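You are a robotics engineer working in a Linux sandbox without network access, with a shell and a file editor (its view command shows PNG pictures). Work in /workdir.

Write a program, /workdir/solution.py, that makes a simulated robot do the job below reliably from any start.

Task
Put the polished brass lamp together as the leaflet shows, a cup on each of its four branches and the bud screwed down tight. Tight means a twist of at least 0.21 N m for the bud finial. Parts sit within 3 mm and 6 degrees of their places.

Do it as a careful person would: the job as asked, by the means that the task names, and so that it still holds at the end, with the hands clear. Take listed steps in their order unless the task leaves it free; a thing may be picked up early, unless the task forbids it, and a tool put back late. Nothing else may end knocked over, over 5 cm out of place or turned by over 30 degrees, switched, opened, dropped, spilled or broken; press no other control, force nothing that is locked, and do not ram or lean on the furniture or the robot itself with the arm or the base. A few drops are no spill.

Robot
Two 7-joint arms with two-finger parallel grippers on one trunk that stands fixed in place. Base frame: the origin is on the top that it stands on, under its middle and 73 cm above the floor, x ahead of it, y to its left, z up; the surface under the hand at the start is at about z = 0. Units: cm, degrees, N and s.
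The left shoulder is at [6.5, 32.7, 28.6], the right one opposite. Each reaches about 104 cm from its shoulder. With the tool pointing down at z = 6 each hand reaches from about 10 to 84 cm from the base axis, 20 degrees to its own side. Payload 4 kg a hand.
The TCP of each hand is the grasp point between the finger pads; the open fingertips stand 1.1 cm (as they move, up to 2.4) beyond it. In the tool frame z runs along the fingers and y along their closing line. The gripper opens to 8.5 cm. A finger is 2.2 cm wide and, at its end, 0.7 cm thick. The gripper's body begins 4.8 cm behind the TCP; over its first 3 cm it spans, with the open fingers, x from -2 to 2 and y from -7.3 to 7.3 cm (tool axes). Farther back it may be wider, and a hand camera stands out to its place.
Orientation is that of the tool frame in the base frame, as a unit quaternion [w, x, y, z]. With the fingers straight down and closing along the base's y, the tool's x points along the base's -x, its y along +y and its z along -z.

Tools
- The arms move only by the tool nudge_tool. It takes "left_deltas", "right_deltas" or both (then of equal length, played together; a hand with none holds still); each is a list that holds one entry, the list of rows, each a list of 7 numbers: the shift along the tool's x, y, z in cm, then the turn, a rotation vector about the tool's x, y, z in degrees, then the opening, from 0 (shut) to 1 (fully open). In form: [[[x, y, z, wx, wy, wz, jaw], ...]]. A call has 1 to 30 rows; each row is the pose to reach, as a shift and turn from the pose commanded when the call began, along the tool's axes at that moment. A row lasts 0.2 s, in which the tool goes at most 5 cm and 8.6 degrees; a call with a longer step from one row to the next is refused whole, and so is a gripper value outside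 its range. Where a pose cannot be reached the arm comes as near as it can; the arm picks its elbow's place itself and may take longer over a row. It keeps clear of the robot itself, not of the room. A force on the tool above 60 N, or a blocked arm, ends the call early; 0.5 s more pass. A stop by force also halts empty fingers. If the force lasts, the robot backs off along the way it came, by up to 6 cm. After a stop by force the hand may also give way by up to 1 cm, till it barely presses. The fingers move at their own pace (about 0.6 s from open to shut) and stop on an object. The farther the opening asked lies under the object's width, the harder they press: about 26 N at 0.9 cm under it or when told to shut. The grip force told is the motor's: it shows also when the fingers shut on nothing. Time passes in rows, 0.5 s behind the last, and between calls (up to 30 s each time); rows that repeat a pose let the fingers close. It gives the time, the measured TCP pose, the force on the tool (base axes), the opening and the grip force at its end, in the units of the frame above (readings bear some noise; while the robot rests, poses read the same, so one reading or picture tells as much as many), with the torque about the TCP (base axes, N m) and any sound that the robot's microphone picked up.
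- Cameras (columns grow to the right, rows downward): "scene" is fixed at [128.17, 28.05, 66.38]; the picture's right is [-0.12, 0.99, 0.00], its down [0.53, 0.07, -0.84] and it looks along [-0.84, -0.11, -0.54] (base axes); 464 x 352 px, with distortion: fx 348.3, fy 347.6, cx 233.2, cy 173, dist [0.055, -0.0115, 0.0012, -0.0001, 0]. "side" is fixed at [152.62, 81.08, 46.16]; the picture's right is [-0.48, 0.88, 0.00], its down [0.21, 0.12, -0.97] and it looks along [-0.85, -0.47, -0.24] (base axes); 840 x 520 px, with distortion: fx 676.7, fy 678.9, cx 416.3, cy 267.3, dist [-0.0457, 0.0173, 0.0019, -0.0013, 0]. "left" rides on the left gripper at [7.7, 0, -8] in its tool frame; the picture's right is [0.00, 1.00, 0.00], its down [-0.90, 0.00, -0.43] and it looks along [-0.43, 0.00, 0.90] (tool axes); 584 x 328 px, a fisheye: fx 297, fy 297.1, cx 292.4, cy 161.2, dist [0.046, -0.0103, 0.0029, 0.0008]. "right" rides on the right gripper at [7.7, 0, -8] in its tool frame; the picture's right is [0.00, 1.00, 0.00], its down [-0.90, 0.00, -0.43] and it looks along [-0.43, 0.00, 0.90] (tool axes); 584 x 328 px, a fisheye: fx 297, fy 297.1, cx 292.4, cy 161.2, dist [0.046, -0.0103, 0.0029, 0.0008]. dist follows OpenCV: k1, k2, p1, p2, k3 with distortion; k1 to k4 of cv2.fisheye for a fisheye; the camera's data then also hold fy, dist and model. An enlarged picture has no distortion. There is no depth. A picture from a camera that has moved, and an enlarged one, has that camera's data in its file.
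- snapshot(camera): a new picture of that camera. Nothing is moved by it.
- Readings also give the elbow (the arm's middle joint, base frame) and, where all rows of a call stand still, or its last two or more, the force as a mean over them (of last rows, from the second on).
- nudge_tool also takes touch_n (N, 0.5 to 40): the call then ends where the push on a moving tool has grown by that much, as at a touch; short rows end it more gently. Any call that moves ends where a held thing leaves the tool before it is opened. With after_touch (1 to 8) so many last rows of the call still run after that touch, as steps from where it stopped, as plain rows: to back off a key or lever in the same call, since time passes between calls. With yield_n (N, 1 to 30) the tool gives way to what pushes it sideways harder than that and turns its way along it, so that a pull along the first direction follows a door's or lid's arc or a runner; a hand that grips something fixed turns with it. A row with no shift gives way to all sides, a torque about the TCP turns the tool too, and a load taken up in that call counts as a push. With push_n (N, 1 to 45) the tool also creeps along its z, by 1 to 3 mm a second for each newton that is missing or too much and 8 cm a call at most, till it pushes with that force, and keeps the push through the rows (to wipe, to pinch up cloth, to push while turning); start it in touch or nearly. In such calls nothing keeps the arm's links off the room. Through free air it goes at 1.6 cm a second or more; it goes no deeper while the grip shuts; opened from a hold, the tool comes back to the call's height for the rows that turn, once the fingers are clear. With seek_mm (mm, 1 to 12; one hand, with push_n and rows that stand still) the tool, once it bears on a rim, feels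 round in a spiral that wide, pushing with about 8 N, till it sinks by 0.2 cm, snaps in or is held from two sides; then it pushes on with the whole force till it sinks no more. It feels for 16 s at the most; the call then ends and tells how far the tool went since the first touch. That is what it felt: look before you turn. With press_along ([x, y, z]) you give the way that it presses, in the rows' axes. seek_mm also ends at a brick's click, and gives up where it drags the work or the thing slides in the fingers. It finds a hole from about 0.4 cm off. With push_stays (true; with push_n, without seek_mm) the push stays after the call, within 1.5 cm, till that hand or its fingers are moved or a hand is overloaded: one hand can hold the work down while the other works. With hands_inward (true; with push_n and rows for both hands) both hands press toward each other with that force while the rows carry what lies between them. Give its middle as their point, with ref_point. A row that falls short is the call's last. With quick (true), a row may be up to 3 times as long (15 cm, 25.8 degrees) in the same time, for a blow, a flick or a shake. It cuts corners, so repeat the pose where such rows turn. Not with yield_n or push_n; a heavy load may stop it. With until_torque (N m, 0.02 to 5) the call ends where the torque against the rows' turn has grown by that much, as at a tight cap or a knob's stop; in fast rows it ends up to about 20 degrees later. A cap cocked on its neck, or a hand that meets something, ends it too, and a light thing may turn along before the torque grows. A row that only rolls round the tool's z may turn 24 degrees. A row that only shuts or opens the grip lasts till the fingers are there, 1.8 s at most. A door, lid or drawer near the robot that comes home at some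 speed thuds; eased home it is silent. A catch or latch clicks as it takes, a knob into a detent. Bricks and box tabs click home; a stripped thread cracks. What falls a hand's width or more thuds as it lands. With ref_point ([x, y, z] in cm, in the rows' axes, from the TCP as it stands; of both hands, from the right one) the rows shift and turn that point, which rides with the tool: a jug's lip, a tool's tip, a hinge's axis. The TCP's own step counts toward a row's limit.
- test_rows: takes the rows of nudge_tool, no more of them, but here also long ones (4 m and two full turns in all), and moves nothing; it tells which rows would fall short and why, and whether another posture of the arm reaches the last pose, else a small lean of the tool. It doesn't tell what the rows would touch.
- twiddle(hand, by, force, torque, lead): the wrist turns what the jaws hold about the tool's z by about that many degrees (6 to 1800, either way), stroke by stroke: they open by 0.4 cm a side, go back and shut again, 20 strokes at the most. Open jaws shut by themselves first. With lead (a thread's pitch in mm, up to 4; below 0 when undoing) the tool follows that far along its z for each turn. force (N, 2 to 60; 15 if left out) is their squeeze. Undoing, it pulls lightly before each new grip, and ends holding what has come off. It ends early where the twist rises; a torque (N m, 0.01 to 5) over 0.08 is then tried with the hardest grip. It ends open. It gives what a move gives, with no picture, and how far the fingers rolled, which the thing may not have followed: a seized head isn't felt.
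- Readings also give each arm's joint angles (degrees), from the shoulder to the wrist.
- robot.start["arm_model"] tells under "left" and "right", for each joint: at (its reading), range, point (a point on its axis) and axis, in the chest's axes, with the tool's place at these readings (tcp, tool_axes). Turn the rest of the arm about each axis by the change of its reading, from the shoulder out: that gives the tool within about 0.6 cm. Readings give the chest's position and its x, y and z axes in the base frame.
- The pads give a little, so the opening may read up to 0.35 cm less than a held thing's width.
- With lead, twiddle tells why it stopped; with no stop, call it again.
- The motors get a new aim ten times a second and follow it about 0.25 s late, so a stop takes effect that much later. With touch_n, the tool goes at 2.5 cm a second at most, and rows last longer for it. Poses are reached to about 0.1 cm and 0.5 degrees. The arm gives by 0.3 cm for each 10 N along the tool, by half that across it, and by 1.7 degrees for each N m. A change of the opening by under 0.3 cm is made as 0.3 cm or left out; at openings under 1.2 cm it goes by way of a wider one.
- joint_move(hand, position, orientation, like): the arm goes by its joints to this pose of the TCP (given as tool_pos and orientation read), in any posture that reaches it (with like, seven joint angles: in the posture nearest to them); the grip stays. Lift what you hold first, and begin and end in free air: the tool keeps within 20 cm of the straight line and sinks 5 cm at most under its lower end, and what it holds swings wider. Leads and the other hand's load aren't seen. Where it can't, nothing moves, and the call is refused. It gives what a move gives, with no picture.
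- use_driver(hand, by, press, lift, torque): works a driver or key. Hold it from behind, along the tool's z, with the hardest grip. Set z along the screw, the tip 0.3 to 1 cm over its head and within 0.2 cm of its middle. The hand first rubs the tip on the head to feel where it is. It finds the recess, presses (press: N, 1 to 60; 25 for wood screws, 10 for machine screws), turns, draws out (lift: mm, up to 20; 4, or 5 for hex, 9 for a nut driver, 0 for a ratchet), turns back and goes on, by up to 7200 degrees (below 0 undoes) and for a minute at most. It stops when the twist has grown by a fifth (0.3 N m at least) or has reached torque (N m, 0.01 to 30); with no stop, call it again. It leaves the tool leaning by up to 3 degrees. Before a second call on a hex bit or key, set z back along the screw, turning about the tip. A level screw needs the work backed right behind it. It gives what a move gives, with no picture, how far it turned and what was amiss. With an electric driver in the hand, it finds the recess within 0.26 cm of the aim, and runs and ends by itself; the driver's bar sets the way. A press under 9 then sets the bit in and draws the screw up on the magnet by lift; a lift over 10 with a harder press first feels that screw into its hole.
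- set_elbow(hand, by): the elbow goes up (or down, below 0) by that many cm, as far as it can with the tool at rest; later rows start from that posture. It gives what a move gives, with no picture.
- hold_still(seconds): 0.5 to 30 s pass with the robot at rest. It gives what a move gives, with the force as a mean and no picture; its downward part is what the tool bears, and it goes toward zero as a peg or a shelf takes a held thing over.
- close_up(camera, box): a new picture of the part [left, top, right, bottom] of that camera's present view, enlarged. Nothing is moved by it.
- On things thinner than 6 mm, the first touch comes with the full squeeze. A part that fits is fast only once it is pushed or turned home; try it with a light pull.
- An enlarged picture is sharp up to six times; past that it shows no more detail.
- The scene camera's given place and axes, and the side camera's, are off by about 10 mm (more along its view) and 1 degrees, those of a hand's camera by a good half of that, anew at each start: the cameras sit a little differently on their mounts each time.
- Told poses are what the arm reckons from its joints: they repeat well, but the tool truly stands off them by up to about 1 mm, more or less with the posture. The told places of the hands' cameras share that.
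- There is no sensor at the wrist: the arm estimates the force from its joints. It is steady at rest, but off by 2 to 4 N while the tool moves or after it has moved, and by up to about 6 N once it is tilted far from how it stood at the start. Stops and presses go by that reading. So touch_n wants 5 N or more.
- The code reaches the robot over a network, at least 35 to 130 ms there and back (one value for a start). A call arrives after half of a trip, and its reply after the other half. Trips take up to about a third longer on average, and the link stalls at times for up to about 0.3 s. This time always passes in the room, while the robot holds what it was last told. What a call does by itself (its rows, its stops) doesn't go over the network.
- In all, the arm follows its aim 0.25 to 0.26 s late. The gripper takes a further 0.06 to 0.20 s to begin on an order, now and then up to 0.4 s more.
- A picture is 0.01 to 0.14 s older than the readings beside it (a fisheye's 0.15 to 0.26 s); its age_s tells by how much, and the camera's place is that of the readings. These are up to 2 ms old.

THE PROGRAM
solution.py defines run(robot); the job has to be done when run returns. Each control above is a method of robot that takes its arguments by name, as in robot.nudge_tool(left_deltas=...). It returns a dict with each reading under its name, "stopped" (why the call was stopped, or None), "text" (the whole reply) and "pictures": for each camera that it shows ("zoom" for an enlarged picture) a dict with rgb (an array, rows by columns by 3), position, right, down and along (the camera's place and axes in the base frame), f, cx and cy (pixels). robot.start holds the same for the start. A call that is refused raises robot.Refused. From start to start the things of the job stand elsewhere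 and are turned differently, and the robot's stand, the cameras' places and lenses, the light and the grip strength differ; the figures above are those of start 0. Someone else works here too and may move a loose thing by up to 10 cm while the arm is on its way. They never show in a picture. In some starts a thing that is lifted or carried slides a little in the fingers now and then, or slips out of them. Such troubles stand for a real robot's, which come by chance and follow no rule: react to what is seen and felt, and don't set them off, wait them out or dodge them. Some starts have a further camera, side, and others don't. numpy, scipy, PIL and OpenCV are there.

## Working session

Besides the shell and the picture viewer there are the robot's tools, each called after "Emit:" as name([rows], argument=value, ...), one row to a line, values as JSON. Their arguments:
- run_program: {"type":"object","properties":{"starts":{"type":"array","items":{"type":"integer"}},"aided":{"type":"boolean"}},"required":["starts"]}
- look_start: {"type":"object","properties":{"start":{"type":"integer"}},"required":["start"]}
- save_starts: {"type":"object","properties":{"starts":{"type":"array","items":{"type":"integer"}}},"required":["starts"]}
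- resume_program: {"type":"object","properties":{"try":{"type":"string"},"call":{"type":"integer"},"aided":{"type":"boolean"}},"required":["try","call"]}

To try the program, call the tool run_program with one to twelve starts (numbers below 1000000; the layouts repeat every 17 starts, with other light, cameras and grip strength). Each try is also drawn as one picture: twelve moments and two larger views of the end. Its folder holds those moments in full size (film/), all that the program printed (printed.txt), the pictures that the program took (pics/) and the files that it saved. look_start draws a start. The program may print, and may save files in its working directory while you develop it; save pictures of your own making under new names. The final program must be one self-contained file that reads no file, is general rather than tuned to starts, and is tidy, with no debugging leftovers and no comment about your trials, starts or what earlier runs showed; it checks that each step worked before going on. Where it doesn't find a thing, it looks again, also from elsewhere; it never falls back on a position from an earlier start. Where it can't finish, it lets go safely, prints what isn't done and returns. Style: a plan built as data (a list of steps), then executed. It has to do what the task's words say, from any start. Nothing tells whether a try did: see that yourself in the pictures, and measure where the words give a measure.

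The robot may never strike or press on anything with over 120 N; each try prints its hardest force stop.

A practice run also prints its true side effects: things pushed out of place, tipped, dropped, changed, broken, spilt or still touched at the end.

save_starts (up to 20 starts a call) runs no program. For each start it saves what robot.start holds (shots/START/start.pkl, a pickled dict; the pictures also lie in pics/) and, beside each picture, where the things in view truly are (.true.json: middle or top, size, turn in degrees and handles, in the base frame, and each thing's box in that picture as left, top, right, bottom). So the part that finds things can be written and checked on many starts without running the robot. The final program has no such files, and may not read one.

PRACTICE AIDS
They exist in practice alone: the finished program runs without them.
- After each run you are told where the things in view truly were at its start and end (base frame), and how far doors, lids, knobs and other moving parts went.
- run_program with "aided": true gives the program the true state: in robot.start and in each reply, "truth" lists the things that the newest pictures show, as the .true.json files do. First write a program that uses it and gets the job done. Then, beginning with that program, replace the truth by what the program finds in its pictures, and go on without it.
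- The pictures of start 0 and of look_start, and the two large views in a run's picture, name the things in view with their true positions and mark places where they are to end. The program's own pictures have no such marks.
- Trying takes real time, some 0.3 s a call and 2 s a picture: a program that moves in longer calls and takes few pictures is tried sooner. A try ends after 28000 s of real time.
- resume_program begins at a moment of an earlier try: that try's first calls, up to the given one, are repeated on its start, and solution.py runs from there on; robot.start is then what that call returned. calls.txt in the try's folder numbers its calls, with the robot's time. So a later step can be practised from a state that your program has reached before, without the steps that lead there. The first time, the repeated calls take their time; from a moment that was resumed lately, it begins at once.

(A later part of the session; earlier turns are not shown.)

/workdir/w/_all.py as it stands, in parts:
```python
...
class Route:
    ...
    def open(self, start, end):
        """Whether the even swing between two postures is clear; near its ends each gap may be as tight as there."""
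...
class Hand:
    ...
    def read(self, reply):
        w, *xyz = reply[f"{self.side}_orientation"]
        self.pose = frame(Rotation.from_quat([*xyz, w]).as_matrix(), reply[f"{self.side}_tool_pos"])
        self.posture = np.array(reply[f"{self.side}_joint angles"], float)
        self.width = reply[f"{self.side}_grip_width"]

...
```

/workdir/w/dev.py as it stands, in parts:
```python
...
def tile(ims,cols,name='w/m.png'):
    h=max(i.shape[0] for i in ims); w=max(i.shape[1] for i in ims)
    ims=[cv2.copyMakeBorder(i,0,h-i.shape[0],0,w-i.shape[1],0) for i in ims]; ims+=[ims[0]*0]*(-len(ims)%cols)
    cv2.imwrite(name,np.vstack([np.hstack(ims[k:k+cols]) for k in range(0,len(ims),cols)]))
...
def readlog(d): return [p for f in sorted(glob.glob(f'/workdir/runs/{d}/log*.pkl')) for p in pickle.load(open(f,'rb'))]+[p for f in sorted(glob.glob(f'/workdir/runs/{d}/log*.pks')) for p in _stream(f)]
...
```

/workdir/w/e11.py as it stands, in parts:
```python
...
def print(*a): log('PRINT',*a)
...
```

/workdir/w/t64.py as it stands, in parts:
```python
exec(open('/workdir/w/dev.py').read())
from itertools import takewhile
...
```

```bash
cd /workdir && cat src/i_survey.py; cat w/t65.py; cat w/dev.py
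```

```text
# --------------------------------------------------------------------------------------------------- survey

# Where the left camera stands and what it looks at; the right one does the same in the mirror.
STATIONS = [((52, 28, 55), (58, 30, 0)), ((32, 32, 55), (24, 32, 0)), ((30, 14, 55), (-4, 14, 0))]
FURTHER = [((45, 0, 55), (50, -5, 0)), ((40, 55, 55), (45, 60, 0)), ((25, 58, 55), (0, 55, 0)),
           ((62, 10, 50), (30, 10, 0)), ((65, 35, 55), (80, 35, 0))]


def look_over(hand, stations):
    """Wide views from those of the stations that the hand can reach."""
    views = []
    for station in stations:
        eye, target = np.multiply(station, (1, hand.arm.outward, 1))
        hand.other.park()
        if hand.visit([hand.looking(target, eye - target, np.linalg.norm(eye - target), X)]):
            views.append(hand.panorama())
    return views


def viewpoints(hand, target, slants, distance=31, pans=(0,), screens=()):
    """Poses of the tool, in front of the post, from which its camera has a free view of the target."""
    tools = np.array([
        hand.looking(target, bearing(azimuth, slant), distance, bearing(azimuth + roll, 90) + 0.1 * Z, pan)
        for azimuth, slant, roll, pan in product(range(0, 360, 20), slants, range(90, 271, 45), pans)])
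    rays = np.linspace((tools @ hand.camera)[:, :3, 3], target, int(distance / 2) + 1, axis=1)
    rays = np.concatenate([rays, np.full((*rays.shape[:2], 1), 2)], axis=-1)
    inward = (tools[:, :3, 3] - WRIST * tools[:, :3, 2] - hand.arm.shoulder) * (1, -hand.arm.outward, 0)
    return tools[(clearance(rays[:, :-5], hand.scene.things()) > 0) & (clearance(rays[:, :-3], screens) > 0)
                 & (inward[:, 0] > 0.4 * inward[:, 1])]


def parallax(hand, tools, target, eye):
    """The angles at the target between an eye and the hand's camera at each pose of the tool."""
    return angle((tools @ hand.camera)[..., :3, 3] - target, eye - target)


def look_around(hand, target, count, slants=(25, 45)):
    """Views of a place from sides and with rolls that differ as much as the arm allows."""
    hand.other.park()
    tools, views = viewpoints(hand, target, slants), []
    likeness = np.zeros(len(tools))
    while len(views) < count and hand.visit(tools, likeness):
        views.append(hand.look(target, 30))
        likeness += 6 * ramp(parallax(hand, tools, target, hand.eye), 45, 15)
        if count > 2:
            likeness += 4 * ramp(angle(tools[:, :3, 0], hand.pose[:3, 0]), 70, 0)
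    return views


def sight_pads(hand, views):
    """Where the middles of the open fingers' pads are in the camera's frame."""
    own, tool = [view for view in views if view.hand is hand], inverse(hand.camera @ hand.mount)

    def attempt(start):
        x, support = adjust(lambda x: [(view, PADS, tool @ twist(x + start), []) for view in own], ASKEW, NEAR + FINE)
        return tool @ twist(x + start), support

    return apply(best(attempt(np.r_[0.25 * way, 0, 0, 0]) for way in (0 * Y, Y, -Y, Z, -Z))[0], PAD_MIDDLES)


def calibrate(views, foot, hands):
    """Correct the cameras' mounts and the foot's place so that they suit the views. Tells whether the views agree."""
    axis, showing = np.array([Z, 19 * Z]), [view for view in views if view.holds(view.pixels(foot.pose[:3, 3]))]
    fits = [(view, *fit([view], FOOT, foot.pose, (1.5, 1.5, 1.5, 2, 2, 0.1), WIDE + NEAR)) for view in showing]
    seen = [(view, apply(inverse(view.pose) @ pose, axis)) for view, pose, support in fits if support > 0.33]

    def misfits(x, pads):
        """The misfits of the foot's axis in each view, of the pads and of the mounts, in units of their leeway."""
        mounts = dict(zip(hands, (twist(x[:6]), twist(x[6:12]))))
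        return np.concatenate([
            *((apply(inverse(view.told @ mounts[view.hand]), axis + x[12:] @ (X, Y)) - points) / (0.1, 0.1, 0.3)
              for view, points in seen),
            *((apply(inverse(hand.camera @ mounts[hand]), PAD_MIDDLES) - points) / (0.02, 0.02, 0.05)
              for hand, points in zip(hands, pads)),
            x[:12].reshape(4, 3) / (0.6, 0.6, 0.9)])

    def solve(x, pads):
        x = least_squares(lambda x: misfits(x, pads).ravel(), x, loss="soft_l1", f_scale=2).x
        hands[0].mount, hands[1].mount, foot.pose = twist(x[:6]), twist(x[6:12]), shift(x[12:] @ (X, Y))
        return x

    x = solve(np.r_[np.zeros(12), foot.pose[:2, 3]], [])
    x = solve(x, [sight_pads(hand, views) for hand in hands])
    agreeing = np.sum(abs(misfits(x, [])[:2 * len(seen)]).reshape(-1, 6).max(1) < 5)
    log('      calibrated', agreeing, len(seen), len(showing), x.round(2))  #DEV
    foot.sure = bool(seen) and seen[-1][0] is views[-1]
    return agreeing >= max(len(showing) - 2, 8)


def inspect(hands, target, slants=(20, 35)):
    """Two views of a place, by the empty hand that gets there most easily."""
    def awkwardness(hand):
        costs = hand.postures(viewpoints(hand, target, slants), [*hand.scene.things(), hand.other.parked()])[1]
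        return np.minimum(np.sort(costs)[:30], 9).mean() - (abs(hand.posture - hand.home).max() > 12)

    hand = min((hand for hand in hands if not hand.held), key=awkwardness)
    hand.prepare(OPEN)
    return look_around(hand, target, 2, slants)


def review(hands, point):
    """Look closely at the loose parts around a point and find them anew. Tells whether they were all there."""
    scene, target, held = hands[0].scene, point * (1, 1, 0) + 2 * Z, [hand.held for hand in hands]
    near = [part for part in scene.loose if np.linalg.norm(part.middle - target) < 11 and part not in held]
    views = inspect(hands, target)
    if len(views) < 2:
        return False
    found = find_parts(views, scene, [part.shape for part in near], scene.things(*near), target, np.full(2, 32))
    if len(found) < len(near):
        return False
    for k, part in enumerate(found):
        if np.linalg.norm(part.middle - target) < 9:
            part.sure = True
        else:       # at the rim of the views, what was seen well before is better
            found[k] = next((old for old in near if old.sure and old.shape is part.shape
                             and np.linalg.norm(old.middle - part.middle) < 1), part)
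    scene.loose = [part for part in scene.loose if part not in near] + found
    return True


def follow_crown(views, scene):
    """Correct how the hub with its branches is turned. Tells whether they were seen."""
    hub = next(thing for thing in scene.lamp if thing.shape is HUB)
    crown, screens = merged(hub, hub.riders), scene.things(hub, *hub.riders, *scene.fixtures)
    pose, support = best(fit(views, crown, hub.pose @ turn(yaw * Z), (0.1, 0.1, 0.05, 0.3, 0.3, 6), COARSE, screens)
                         for yaw in range(-40, 48, 8))
    log('      crown', untwist(inverse(hub.pose) @ pose).round(2), 'support %.2f' % support, 'v', views[-1].n)  #DEV
    if support > SEEN:
        hub.move(pose if hub.riders else by_sockets(views, pose, screens))
    return support > SEEN


def find_lamp(hands):
    """Find the lamp anew, from above its height."""
    scene, foot = hands[0].scene, hands[0].scene.lamp[0]
    for hand in hands:
        hand.rise(36)
    scene.floor, column, views = HIGH, merged(foot, foot.riders), []
    for stations in (STATIONS[1:] + FURTHER[:1], FURTHER[1:]):
        views += [view for hand in hands if not hand.held for view in look_over(hand, stations)]
        starts = [foot.pose, *(Overhead(views).places(FOOT, np.array([-1, -1, 0, 1]), [0]) if views else [])]
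        pose, support = best(fit(seeing(views, Thing(FOOT, start)), column, start, FLAT, WIDE + NEAR[1:], scene.stand)
                             for start in starts)
        log('      lamp support %.2f' % support, _pp(pose))  #DEV
        if support > 0.8 * SEEN:
            foot.move(pose)
            scene.floor, foot.sure = LOW, True
            for hub in foot.riders[1:2]:
                foot.sure = follow_crown(inspect(hands, hub.middle, (35, 50)), scene)
            return
    raise Trouble("the lamp was not found again")


def get_bearings(hands):
    """Find the table, the foot, the leaflet and the boards, and how the cameras sit. Gives the views."""
    scene, views = hands[0].scene, []
    for hand in hands:
        hand.mount = np.eye(4)
        hand.rise(36)
    scene.floor = HIGH
    for stations in (STATIONS, FURTHER):
        views += [view for hand in hands for view in look_over(hand, stations)]
        found, scene.table = find_fixtures(views, scene.stand)
        if len(found) == 4:
            break
    else:
        raise Trouble("the foot, the leaflet and the boards were not all found")
    foot = found[0]
    scene.lamp, scene.fixtures, scene.floor = [foot], found[1:], FOOT.height
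    for thing in found:
        thing.berth = 2
    views += [view for hand in hands[::-1] for view in look_around(hand, apply(foot.pose, 11 * Z), 4)]
    if not any(calibrate(views, foot, hands) for _ in range(2)):
        raise Trouble("the views of the foot do not agree")
    for thing, berth in zip(found, (BERTH, BERTH, GRAZE, GRAZE)):
        thing.berth = berth
    for thing in scene.fixtures:
        thing.pose, _ = fit(seeing(views[:-8], thing), thing.shape, thing.pose, FLAT, WIDE[1:] + NEAR[1:2],
                            scene.things(thing))
    return views


def find_loose(hands, wanted, views=()):
    """Find the parts that are still wanted. If some are missing, look from further places and doubt the rest."""
    scene, views, held = hands[0].scene, list(views), [hand.held for hand in hands if hand.held]
    for stations in ([] if views else STATIONS, FURTHER):
        views += [view for hand in hands if not hand.held for view in look_over(hand, stations)]
        found = find_parts(views, scene, wanted, scene.things(*scene.loose))
        scene.loose = held + found
        if len(found) == len(wanted):
            return
    scene.lamp[0].sure = False
    for thing, again in product(scene.fixtures, find_fixtures(views, scene.stand)[0]):
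        if again.shape is thing.shape and np.linalg.norm(again.middle - thing.middle) > 1:
            thing.pose = again.pose


exec(open('/workdir/w/t64.py').read().split("if __name__")[0])
for d in sorted(glob.glob('runs/02[456]_start*')):
    if not os.path.exists(d+'/ckpt.pkl'): continue
    try: C=pickle.load(open(d+'/ckpt.pkl','rb')); V,hands=survey(d[5:])
    except Exception: continue
    W=[v for v in V if v.size[0]==1020][:6]; row=[]
    for s in ('left','right'):
        T=[np.dstack(tints(v.rgb[::3,::3])).reshape(-1,3) for v in W if v.hand.side==s]; T=np.concatenate(T)
        m=(abs(T[:,1]+.33)<.16)&(abs(T[:,2]+.3)<.16)&(T[:,0]>45); med=np.median(T[m],0)
        w=(abs(T[:,1])<.12)&(abs(T[:,2])<.15)&(T[:,0]>med[0]*.8); wm=np.median(T[w],0)
        row.append('%3.0f %.2f %.2f (%2.0f%%) white %3.0f %5.2f %5.2f'%(*med,100*m.mean(),*wm))
    found,_=find_fixtures(W,Scene().stand); sup=[]
    for k,t in enumerate(found): sup.append(fit(seeing(W,t),t.shape,t.pose,FLAT,WIDE[-1:],Scene().stand+found[:k])[1])
    print(d[5:].ljust(13),*row,np.round(sup,2),sep=' | ')
import sys, pickle, time, glob, json, os
os.chdir('/workdir')
_src=''.join(open(f).read() for f in sorted(glob.glob('/workdir/src/[a-z]_*.py')))
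open('/workdir/w/_all.py','w').write(_src); exec(compile(_src,'/workdir/w/_all.py','exec'))
np.set_printoptions(suppress=True,linewidth=200,precision=3)
class Stub:
    def __init__(s,camera,width=8.5): s.camera=camera; s.mount=np.eye(4); s.width=width
def mkview(p,hand):
    hand.width=p['w']; v=View(p,hand); v.p=p; return v
def oldlog(n):
    L=pickle.load(open(f'/workdir/runs/009_start{n}/log.pkl','rb')); S=[p for p in L if p['tag']=='station']
    hands={p['side']:Stub(inverse(p['T'])@told_camera(p)) for p in S}
    return [mkview(stitched([S[k+j] for j in (0,3,4,7,1,2,5,6)]),hands[S[k]['side']]) for k in range(0,len(S),8)],hands
def pp(pose): return '(%.2f %.2f %.2f) yaw %.1f tilt %.1f'%(*pose[:3,3],np.degrees(np.arctan2(pose[1,0],pose[0,0])),angle(pose[:3,2],Z))
def draw(view,items,scale=1,crop=None,im=None):
    if im is None: im=view.rgb[:,:,::-1].copy()
    box=(0,0,*view.size)
    if crop:
        sh,pose=items[0]; c=view.pixels(apply(pose,sh.middle)); r=crop*view.f/apply(inverse(view.pose)@pose,sh.middle)[2]; box=(c[0]-r,c[1]-r,2*r,2*r)
    k=scale/box[2] if scale>10 else scale
    M=np.array([[k,0,-box[0]*k],[0,k,-box[1]*k]],float); im=cv2.warpAffine(im,M,(int(round(box[2]*k)),int(round(box[3]*k))),flags=cv2.INTER_CUBIC)
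    for sh,pose in items:
        pr=Probe(view,sh,inverse(view.pose)@pose,.12,[view.fingers])
        if not pr.count: continue
        pl,tr=pr.match(np.zeros(pr.count),.03)
        for a,t in zip(pr.at,tr): cv2.circle(im,tuple(np.int32((a-box[:2])*k*16)),14,(0,255,0) if t>.2 else (255,0,255),-1,cv2.LINE_AA,4)
    return im
def tile(ims,cols,name='w/m.png'):
    h=max(i.shape[0] for i in ims); w=max(i.shape[1] for i in ims)
    ims=[cv2.copyMakeBorder(i,0,h-i.shape[0],0,w-i.shape[1],0) for i in ims]; ims+=[ims[0]*0]*(-len(ims)%cols)
    cv2.imwrite(name,np.vstack([np.hstack(ims[k:k+cols]) for k in range(0,len(ims),cols)]))
def calib(views,things,hands,rounds=((1.5,1,.6),COARSE)):
    # things: [(shape,pose,leeway)]
    for reaches in rounds:
        def sights(x):
            x=x.reshape(-1,6); m={h:h.mount@twist(y) for h,y in zip(hands,x)}; P=[p@twist(y) for (s,p,l),y in zip(things,x[len(hands):])]
            return [(v,s,inverse(v.told@m[v.hand])@P[k],()) for k,(s,p,l) in enumerate(things) for v in views if v.holds(v.pixels(apply(p,s.middle)),-100)]
        x,sup=adjust(sights,[1,1,1,1.5,1.5,1.5]*len(hands)+[a for t in things for a in t[2]],reaches); x=x.reshape(-1,6)
        for h,y in zip(hands,x): h.mount=h.mount@twist(y)
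        things=[(s,p@twist(y),l) for (s,p,l),y in zip(things,x[len(hands):])]
    return things,sup
def reshape(sightings,piece,reach=.2):
    # least-squares shifts of a piece's corners; sightings: (view,shape,pose)
    O=piece.profile if isinstance(piece,Lathe) else piece.section; n=len(O.corners); rows=[];rhs=[];ws=[]
    for v,sh,pose in sightings:
        rel=inverse(v.pose)@pose; pr=Probe(v,sh,rel,reach,[v.fingers])
        if not pr.count: continue
        pl,tr=pr.match(np.zeros(pr.count),reach*.4); P=apply(piece.back,pr.points)
        if isinstance(piece,Lathe): q=np.c_[np.hypot(P[:,0],P[:,1]),P[:,2]]; e1=unit(P*[1,1,0]); ok=np.ones(len(P),bool)
        else: q=P[:,[0,2]]; e1=P*0+X; ok=abs(P[:,1])<piece.half+1e-6
        s=np.clip(np.einsum('nkj,kj->nk',q[:,None]-O.corners,O.sides)/np.maximum((O.sides**2).sum(1),1e-9),0,1); d=np.linalg.norm(q[:,None]-O.corners-s[...,None]*O.sides,axis=2)
        k=d.argmin(1); s=s[np.arange(len(k)),k]; ok&=d.min(1)<1e-3
        def J(e): return np.sum((v.project(apply(rel,pr.points+1e-3*e@piece.pose[:3,:3].T))-pr.at)*pr.across,1)*pr.pixel/1e-3
        j1,j2,j3=J(e1),J(P*0+Z),J(np.sign(P[:,1:2])*Y)
        for i in np.flatnonzero(ok):
            r=np.zeros(2*n+1); r[2*k[i]:2*k[i]+2]+=(1-s[i])*np.array([j1[i],j2[i]]); k2=(k[i]+1)%n; r[2*k2:2*k2+2]+=s[i]*np.array([j1[i],j2[i]])
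            if isinstance(piece,Prism): r[-1]=j3[i]
            rows.append(r); rhs.append(pl[i]); ws.append(tr[i]/(tr[i]+.25))
    Jm,b,w=map(np.array,(rows,rhs,ws)); x=np.zeros(2*n+1)
    for it in range(15):
        ww=w/(1+((Jm@x-b)/.025)**2); N=(Jm.T*ww)@Jm; x=np.linalg.solve(N+np.eye(2*n+1)*.5,Jm.T@(ww*b))
    for c,d,m in zip(O.corners,x[:-1].reshape(-1,2),np.diag(N)[:-1].reshape(-1,2)): print('  ',c,'->',(c+d).round(3),m.round())
    if isinstance(piece,Prism): print('   thickness',2*(piece.half+x[-1]))
    return O.corners+x[:-1].reshape(-1,2)

def truth(n):
    out={}
    for f in sorted(glob.glob(f'/workdir/shots/{n}/pics/*.true.json')):
        for x in json.load(open(f))['things']: out[x['name'],tuple(x['centre'])]=x
    return list(out.values())
import types
def fake(n):
    s=pickle.load(open(f'/workdir/shots/{n}/start.pkl','rb')); rb=types.SimpleNamespace(start=s); sc=Scene(); L,R=Hand(rb,'left',sc),Hand(rb,'right',sc); L.other,R.other=R,L
    return sc,L,R
def teleport(h,q): h.posture=q; h.aim=h.pose=h.arm.forward(q)[1]
SHAPES={s.name:s for s in (FOOT,STOUT,HUB,SLIM,DISH,BUD,CUP,BRANCH,LEAFLET,PARTS_BOARD,BRANCH_BOARD,POST,ARM_BASE)}
def _stream(f):
    f=open(f,'rb')
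    while f.peek(1): yield pickle.load(f)
def readlog(d): return [p for f in sorted(glob.glob(f'/workdir/runs/{d}/log*.pkl')) for p in pickle.load(open(f,'rb'))]+[p for f in sorted(glob.glob(f'/workdir/runs/{d}/log*.pks')) for p in _stream(f)]
def logview(p,hand=None):
    if hand is None: hand=Stub(p['camera']); hand.mount=p['mount']; hand.side=p['side']
    return mkview(dict(p,rgb=cv2.imdecode(p['png'],1)[:,:,::-1].copy()),hand)
def surveylog(d):
    L=readlog(d); hands={p['side']:Stub(p['camera']) for p in L}
    return [logview(p,hands[p['side']]) for p in L if p['tag'] in('station','foot')],hands
def calibrated(n):
    C=pickle.load(open('w/cal11.pkl','rb'))[n]; V,hands=surveylog(f'011_start{n}')
    for s,h in hands.items(): h.mount=C[0][s]; h.side=s
    return V,hands,[Thing(SHAPES[k],p) for k,p in C[1]]
DBG=lambda *a: None
TN={'stout lamp stem':STOUT,'branch hub':HUB,'slim lamp stem':SLIM,'crown dish':DISH,'lamp branch':BRANCH,'wick cup':CUP,'bud finial':BUD}
def scene_of(V,F):
    sc=Scene(); pl=Overhead(V[:6]); [pl.clear(f) for f in F]; sc.table=pl.table(); sc.lamp=F[:1]; sc.fixtures=F[1:]; sc.floor=.12; return sc
def compare(n,P):
    out=[]; left=list(P)
    for x in truth(n):
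        if x['name'] in TN:
            c=[p for p in left if p.shape is TN[x['name']]]
            if not c: out.append('MISSING '+x['name']+str(x['centre'])); continue
            p=min(c,key=lambda p:np.linalg.norm(p.middle-x['centre'])); d=np.linalg.norm(p.middle-x['centre']); dt=angle(p.pose[:3,2],Z)-x['tilt']
            if d<3: left.remove(p)
            if d>.4 or abs(dt)>6: out.append('%s %s d %.1f tilt %.0f/%d'%(x['name'],x['centre'],d,dt+x['tilt'],x['tilt']))
    return out+['EXTRA %s %s'%(p.shape.name,p.middle.round(1)) for p in left]
def world(n):
    sc,L,R=fake(n); C=pickle.load(open('w/cal11.pkl','rb'))[n]; F=[Thing(SHAPES[k],p) for k,p in C[1]]
    F[1].berth=.3; F[2].berth=F[3].berth=GRAZE; sc.lamp=F[:1]; sc.fixtures=F[1:]; sc.floor=GRAZE
    sc.loose=[Thing(SHAPES[k],sc.rested(SHAPES[k],p)) for k,p in pickle.load(open(f'w/parts{n}.pkl','rb'))]
    for h in (L,R): teleport(h,h.home)
    return sc,L,R
def log(*a): print(*a)
def _pp(p): return '(%.2f %.2f %.2f) z[%.2f %.2f %.2f] x[%.2f %.2f %.2f]'%(*p[:3,3],*p[:3,2],*p[:3,0])
def offline(run,call):
    # the job at a checkpoint, with the arms where the trace last had them
    import re
    g=globals(); src=open('/workdir/w/devtail.py').read(); exec(src[src.index('_SH='):src.index('def _job')],g)
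    st=pickle.load(open(f'runs/{run}/ckpt.pkl','rb'))[call]; rb=types.SimpleNamespace(start=pickle.load(open('shots/0/start.pkl','rb')),Refused=KeyError,n=0)
    job=_restore(rb,st)
    for h,d in zip(job.hands,st['hands']):
        q=[l for l in open(f'runs/{run}/trace.txt') if re.match(r'   #\d+ \S+ joint '+h.side[0],l) and int(l.split()[0][1:])<=call][-1]
        q=np.array(eval(re.search(r'q (\[.*?\])',q).group(1)),float); o,s=h.arm.solve(h.aim[None]); h.posture=d.get('posture',o[0][abs(o[0]-q).sum(1).argmin()]); h.pose=h.aim; h.width=h.grip.width if h.held else h.opening
    return job
def survey22(n,perturb=None):
    # the views of run 022 with fresh mounts; perturb: (true mounts, new true mounts) by side
    L=readlog(f'022_start{n}'); hands={p['side']:Stub(p['camera']) for p in L}; V=[]
    for s,h in hands.items(): h.side=s
    for p in L:
        if not np.allclose(p['mount'],np.eye(4)): break
        V.append(logview(p,hands[p['side']]))
    return V,[hands['left'],hands['right']]
def truefoot(n): return np.array([x for x in truth(n%17) if x['name']=='lamp foot'][0]['centre'][:2])
def viewsupport(v,shape,pose,reach=.12):
    pr=Probe(v,shape,inverse(v.pose)@pose,reach,[v.fingers])
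    return pr.match(np.zeros(pr.count),.2*reach)[1].mean() if pr.count>12 else np.nan
QUIET=[0]
def log(*a): QUIET[0] or print(*a)
```

```bash
cd /workdir && cat > w/t66.py <<'E'
import sys, pickle, numpy as np, cv2, os
starts=sorted(int(s) for s in os.listdir('shots'))
sel=[s for s in starts if s>=100]
a,b=int(sys.argv[1]),int(sys.argv[2])
ims=[]
for s in sel[a:b]:
    st=pickle.load(open(f'shots/{s}/start.pkl','rb'))
    for side in ('left','right'):
        im=cv2.resize(st['pictures'][side]['rgb'],(220,124),interpolation=cv2.INTER_AREA).copy()
        cv2.putText(im,f'{s}{side[0]}',(2,12),0,0.4,(255,255,0),1)
        ims.append(im)
while len(ims)%8: ims.append(0*ims[0])
cv2.imwrite('w/m.png',np.vstack([np.hstack(ims[i:i+8]) for i in range(0,len(ims),8)])[...,::-1])
print(len(sel))
E
python w/t66.py 0 32
```

```text
60
```

View /workdir/w/m.png

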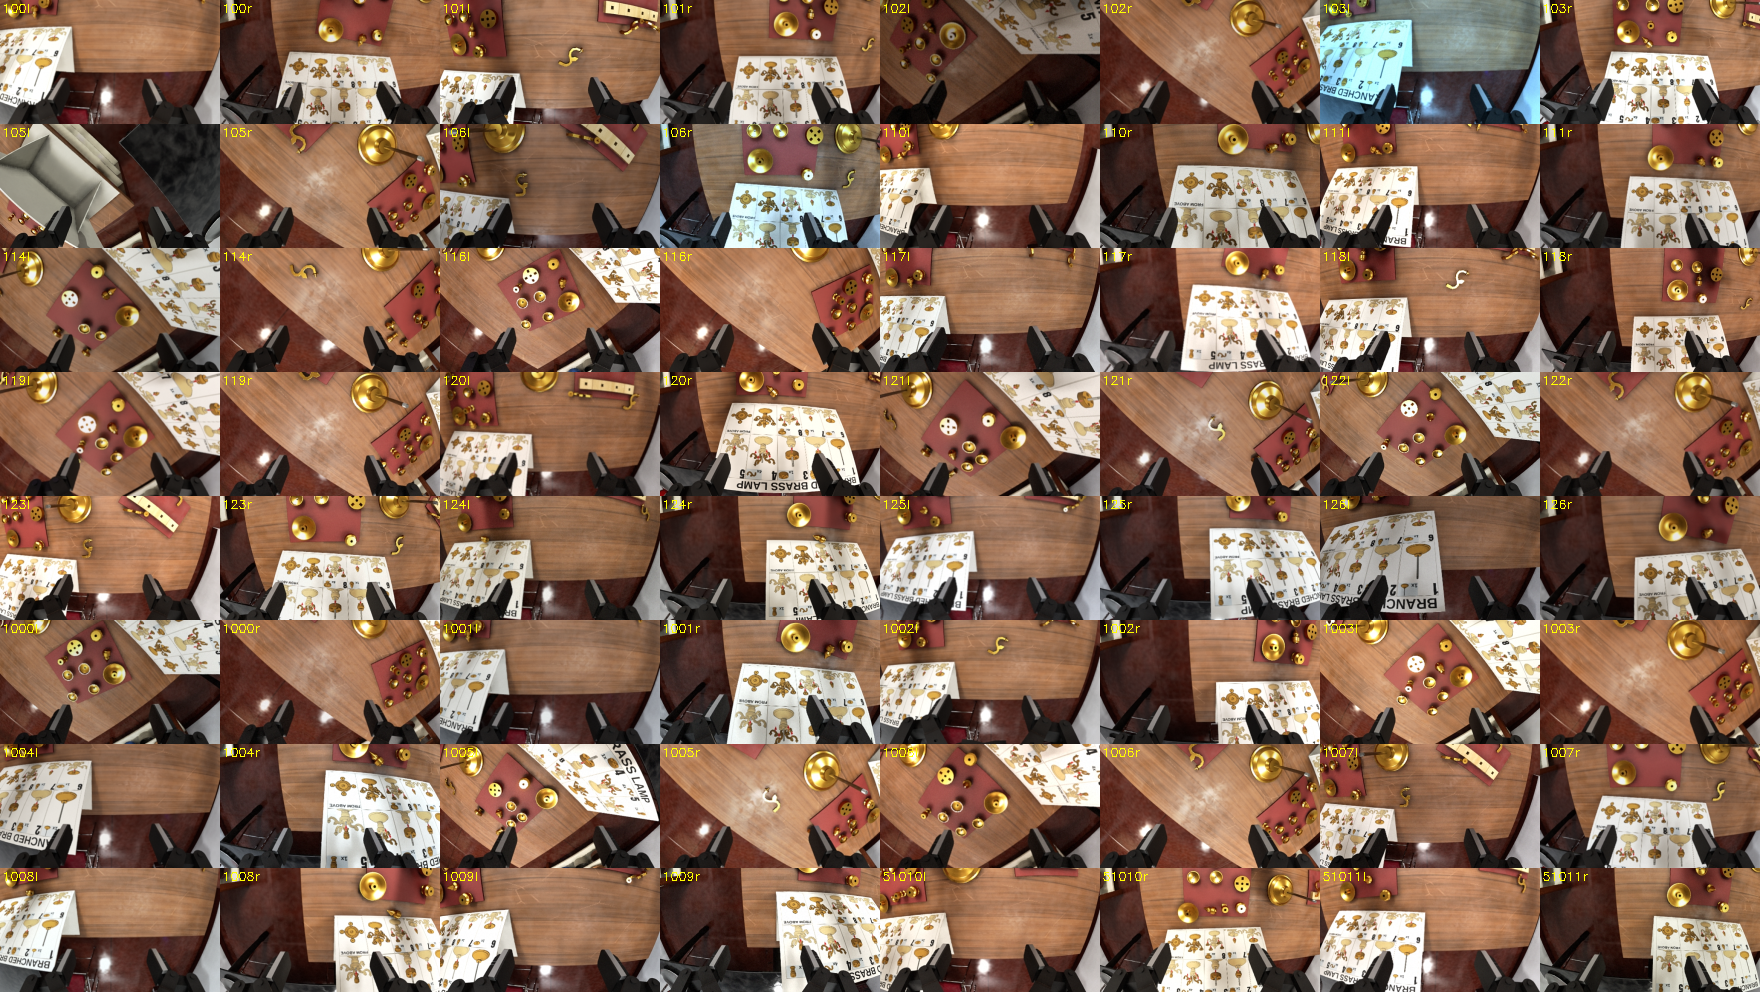

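```bash
cd /workdir && python w/t66.py 32 64 && cp w/m.png w/m2.png && python - <<'E'
import pickle,cv2,numpy as np
ims=[]
for s in (105,3,20):
    st=pickle.load(open(f'shots/{s}/start.pkl','rb'))
    print(s,st['left_tool_pos'],st['left_orientation'],st['right_tool_pos'],list(st['pictures']), st['pictures']['left']['position'],st['pictures']['left']['along'],st['pictures']['left']['right'])
    ims.append(np.hstack([cv2.resize(st['pictures'][k]['rgb'],(584,380)) for k in ('left','right','scene')]))
cv2.imwrite('w/m.png',np.vstack(ims)[...,::-1])
E
```

```text
60
105 [27.94, 74.04, 29.54] [-0.001, -0.001, 1.0, 0.0] [37.63, -0.66, 26.28] ['scene', 'right', 'left', 'side'] [20.23 74.01 37.47] [ 4.280e-01 -7.000e-04 -9.038e-01] [-9.0e-04  1.0e+00 -1.1e-03]
3 [45.9, 48.63, 32.71] [0.001, 0.0, 1.0, 0.0] [53.6, -9.14, 27.11] ['scene', 'right', 'left', 'side'] [38.18 48.67 40.65] [ 0.4314 -0.0013 -0.9022] [ 4.0e-04  1.0e+00 -1.3e-03]
20 [48.81, 39.39, 25.93] [0.001, 0.001, 1.0, 0.0] [37.59, -2.09, 29.25] ['scene', 'right', 'left', 'side'] [41.1  39.39 33.86] [ 0.4303  0.0018 -0.9027] [8.0e-04 1.0e+00 2.4e-03]
```

View /workdir/w/m2.png

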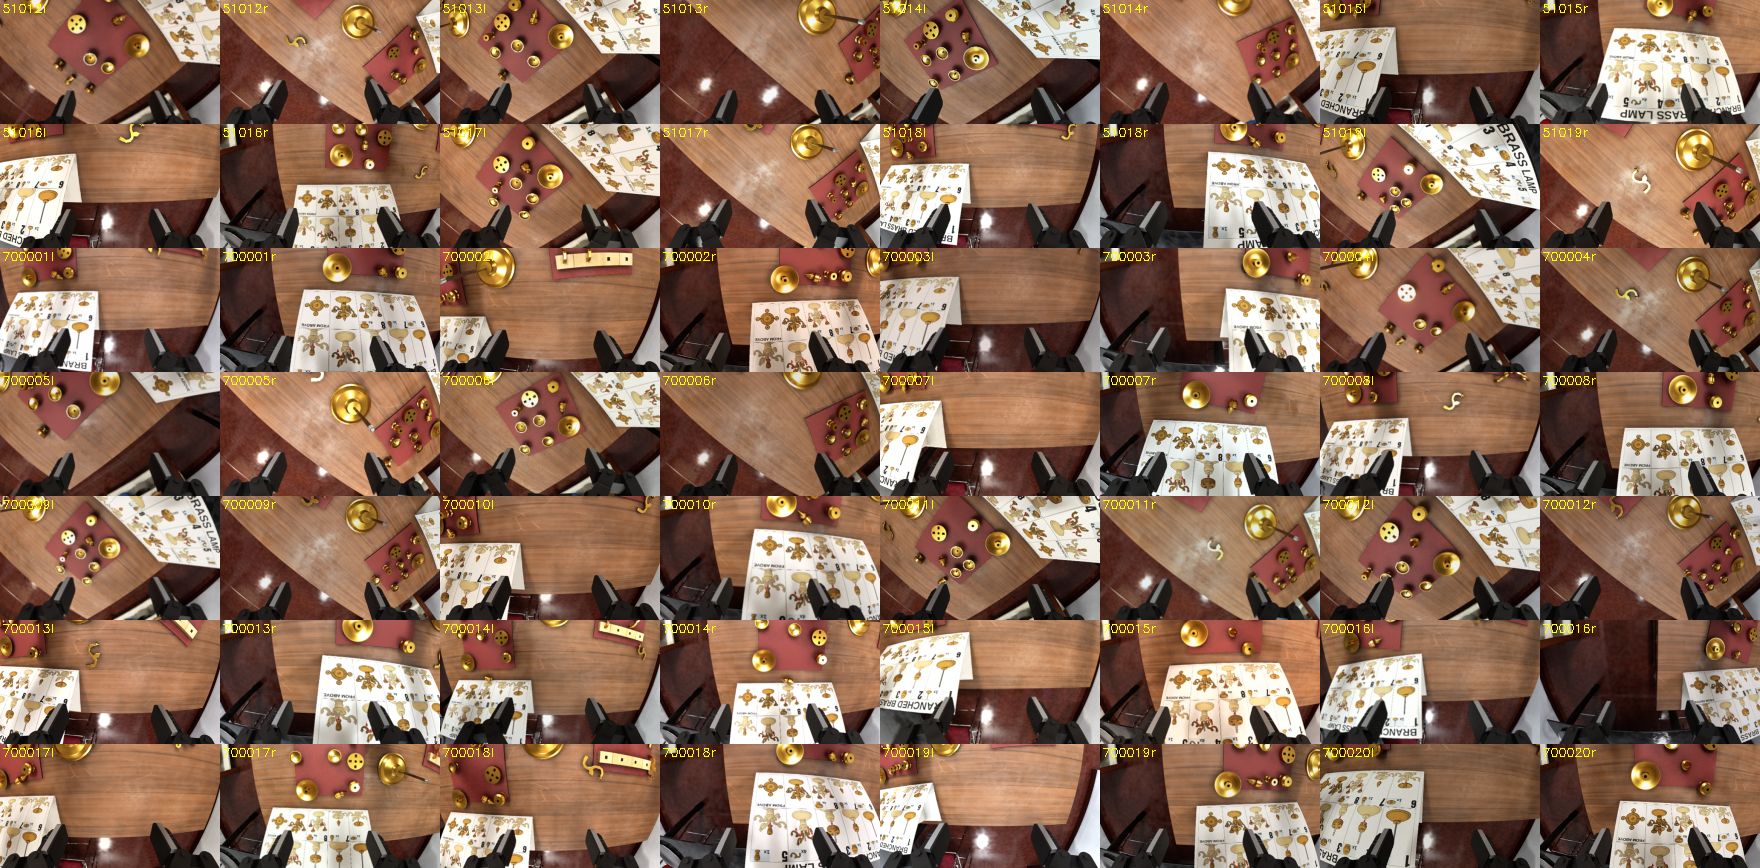

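View /workdir/w/m.png

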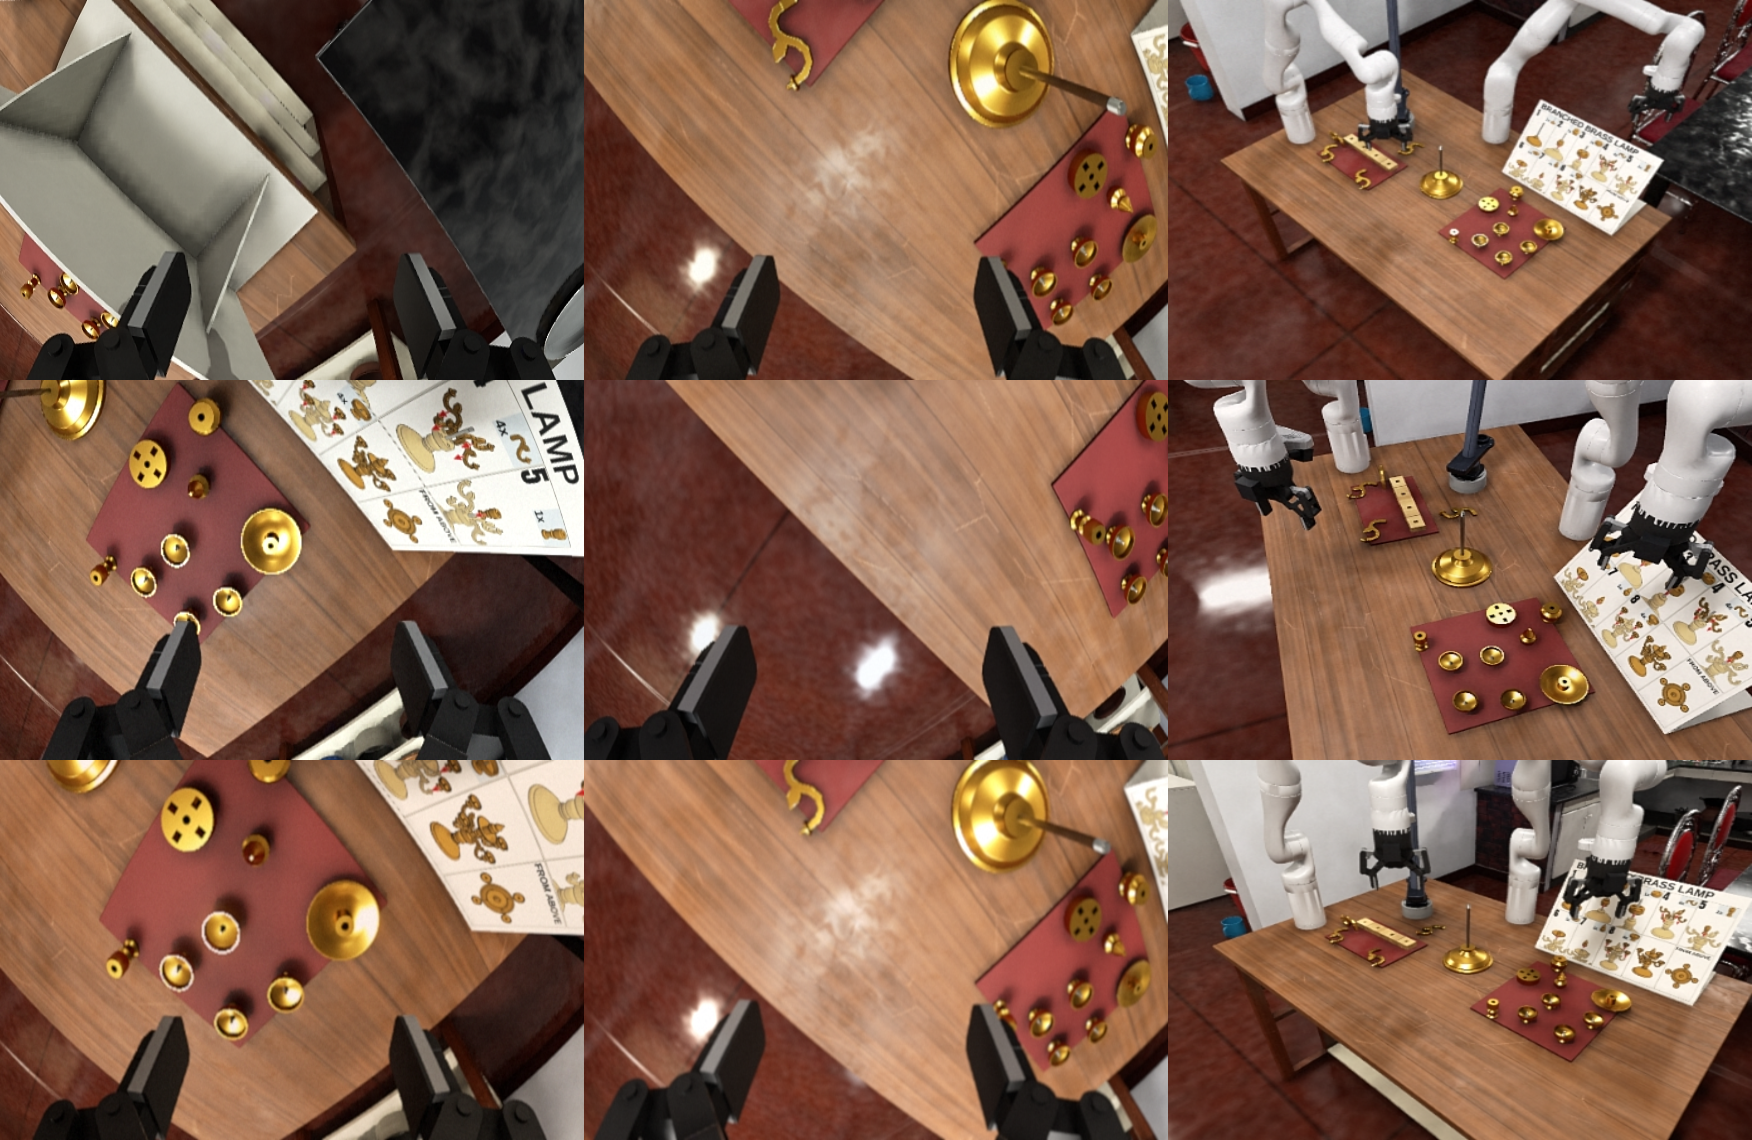

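```bash
cd /workdir && cat w/t64.py; cat > w/t67.py <<'E'
exec(open('/workdir/w/dev.py').read())
d,side=sys.argv[1],sys.argv[2]
L=[p for p in readlog(d) if p['side']==side]
print(len(L))
idx=np.unique(np.r_[0,1,2,np.linspace(3,len(L)-1,21).astype(int)])
ims=[]
for k in idx:
    im=cv2.imdecode(L[k]['png'],1); im=cv2.resize(im,(300,260),interpolation=cv2.INTER_AREA); cv2.putText(im,str(k),(2,14),0,.5,(0,255,255),1); ims.append(im)
tile(ims,6,sys.argv[3])
E
python w/t67.py 026_start103 left w/m.png; python w/t67.py 026_start102 left w/m2.png
```

```text
exec(open('/workdir/w/dev.py').read())
from itertools import takewhile
def survey(d):
    P=list(takewhile(lambda p:p['tag']=='foot',_stream(f'runs/{d}/log0.pks'))); hands={}
    V=[]
    for p in P:
        h=hands.setdefault(p['side'],Stub(p['camera'])); h.side=p['side']; V.append(logview(p,h))
    return V,hands
if __name__=='__main__':
    V,hands=survey(sys.argv[1]); W=[v for v in V if v.size[0]==1020][:6]; sc=Scene()
    plan=Overhead(W); found=[]
    vis=lambda: (np.clip(plan.votes[...,[2,0,1]]/2,0,1)*255).astype(np.uint8)[::-1]
    ims=[cv2.resize(vis(),None,fx=1.2,fy=1.2)]
    for shape, worth, yaws, depth in ((FOOT, (-1, -1, 0, 1), [0], np.inf),(LEAFLET, (-1, -1, 1, 0), range(0, 360, 4), 6),(PARTS_BOARD, (-1, 1, 0, 0), range(0, 180, 4), np.inf),(BRANCH_BOARD, (-1, 1, 0, 0), range(0, 360, 4), np.inf)):
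        fits=[]
        for pose in plan.places(shape,np.array(worth),yaws,depth)[:8]:
            q,s=fit(seeing(W,Thing(shape,pose)),shape,pose,FLAT,WIDE,sc.stand+found); fits.append((q,s))
            print(shape.name,apply(pose,shape.middle).round(1),pp(pose).split(')')[1],'->',apply(q,shape.middle).round(1),pp(q).split(')')[1],'%.2f'%s,len(seeing(W,Thing(shape,pose))))
        found.append(Thing(shape,best(fits[:4])[0])); plan.clear(found[-1])
    ims+=[cv2.resize(v.rgb[:,:,::-1],None,fx=.42,fy=.42,interpolation=cv2.INTER_AREA) for v in W]
    tile(ims,3)
108
99
```

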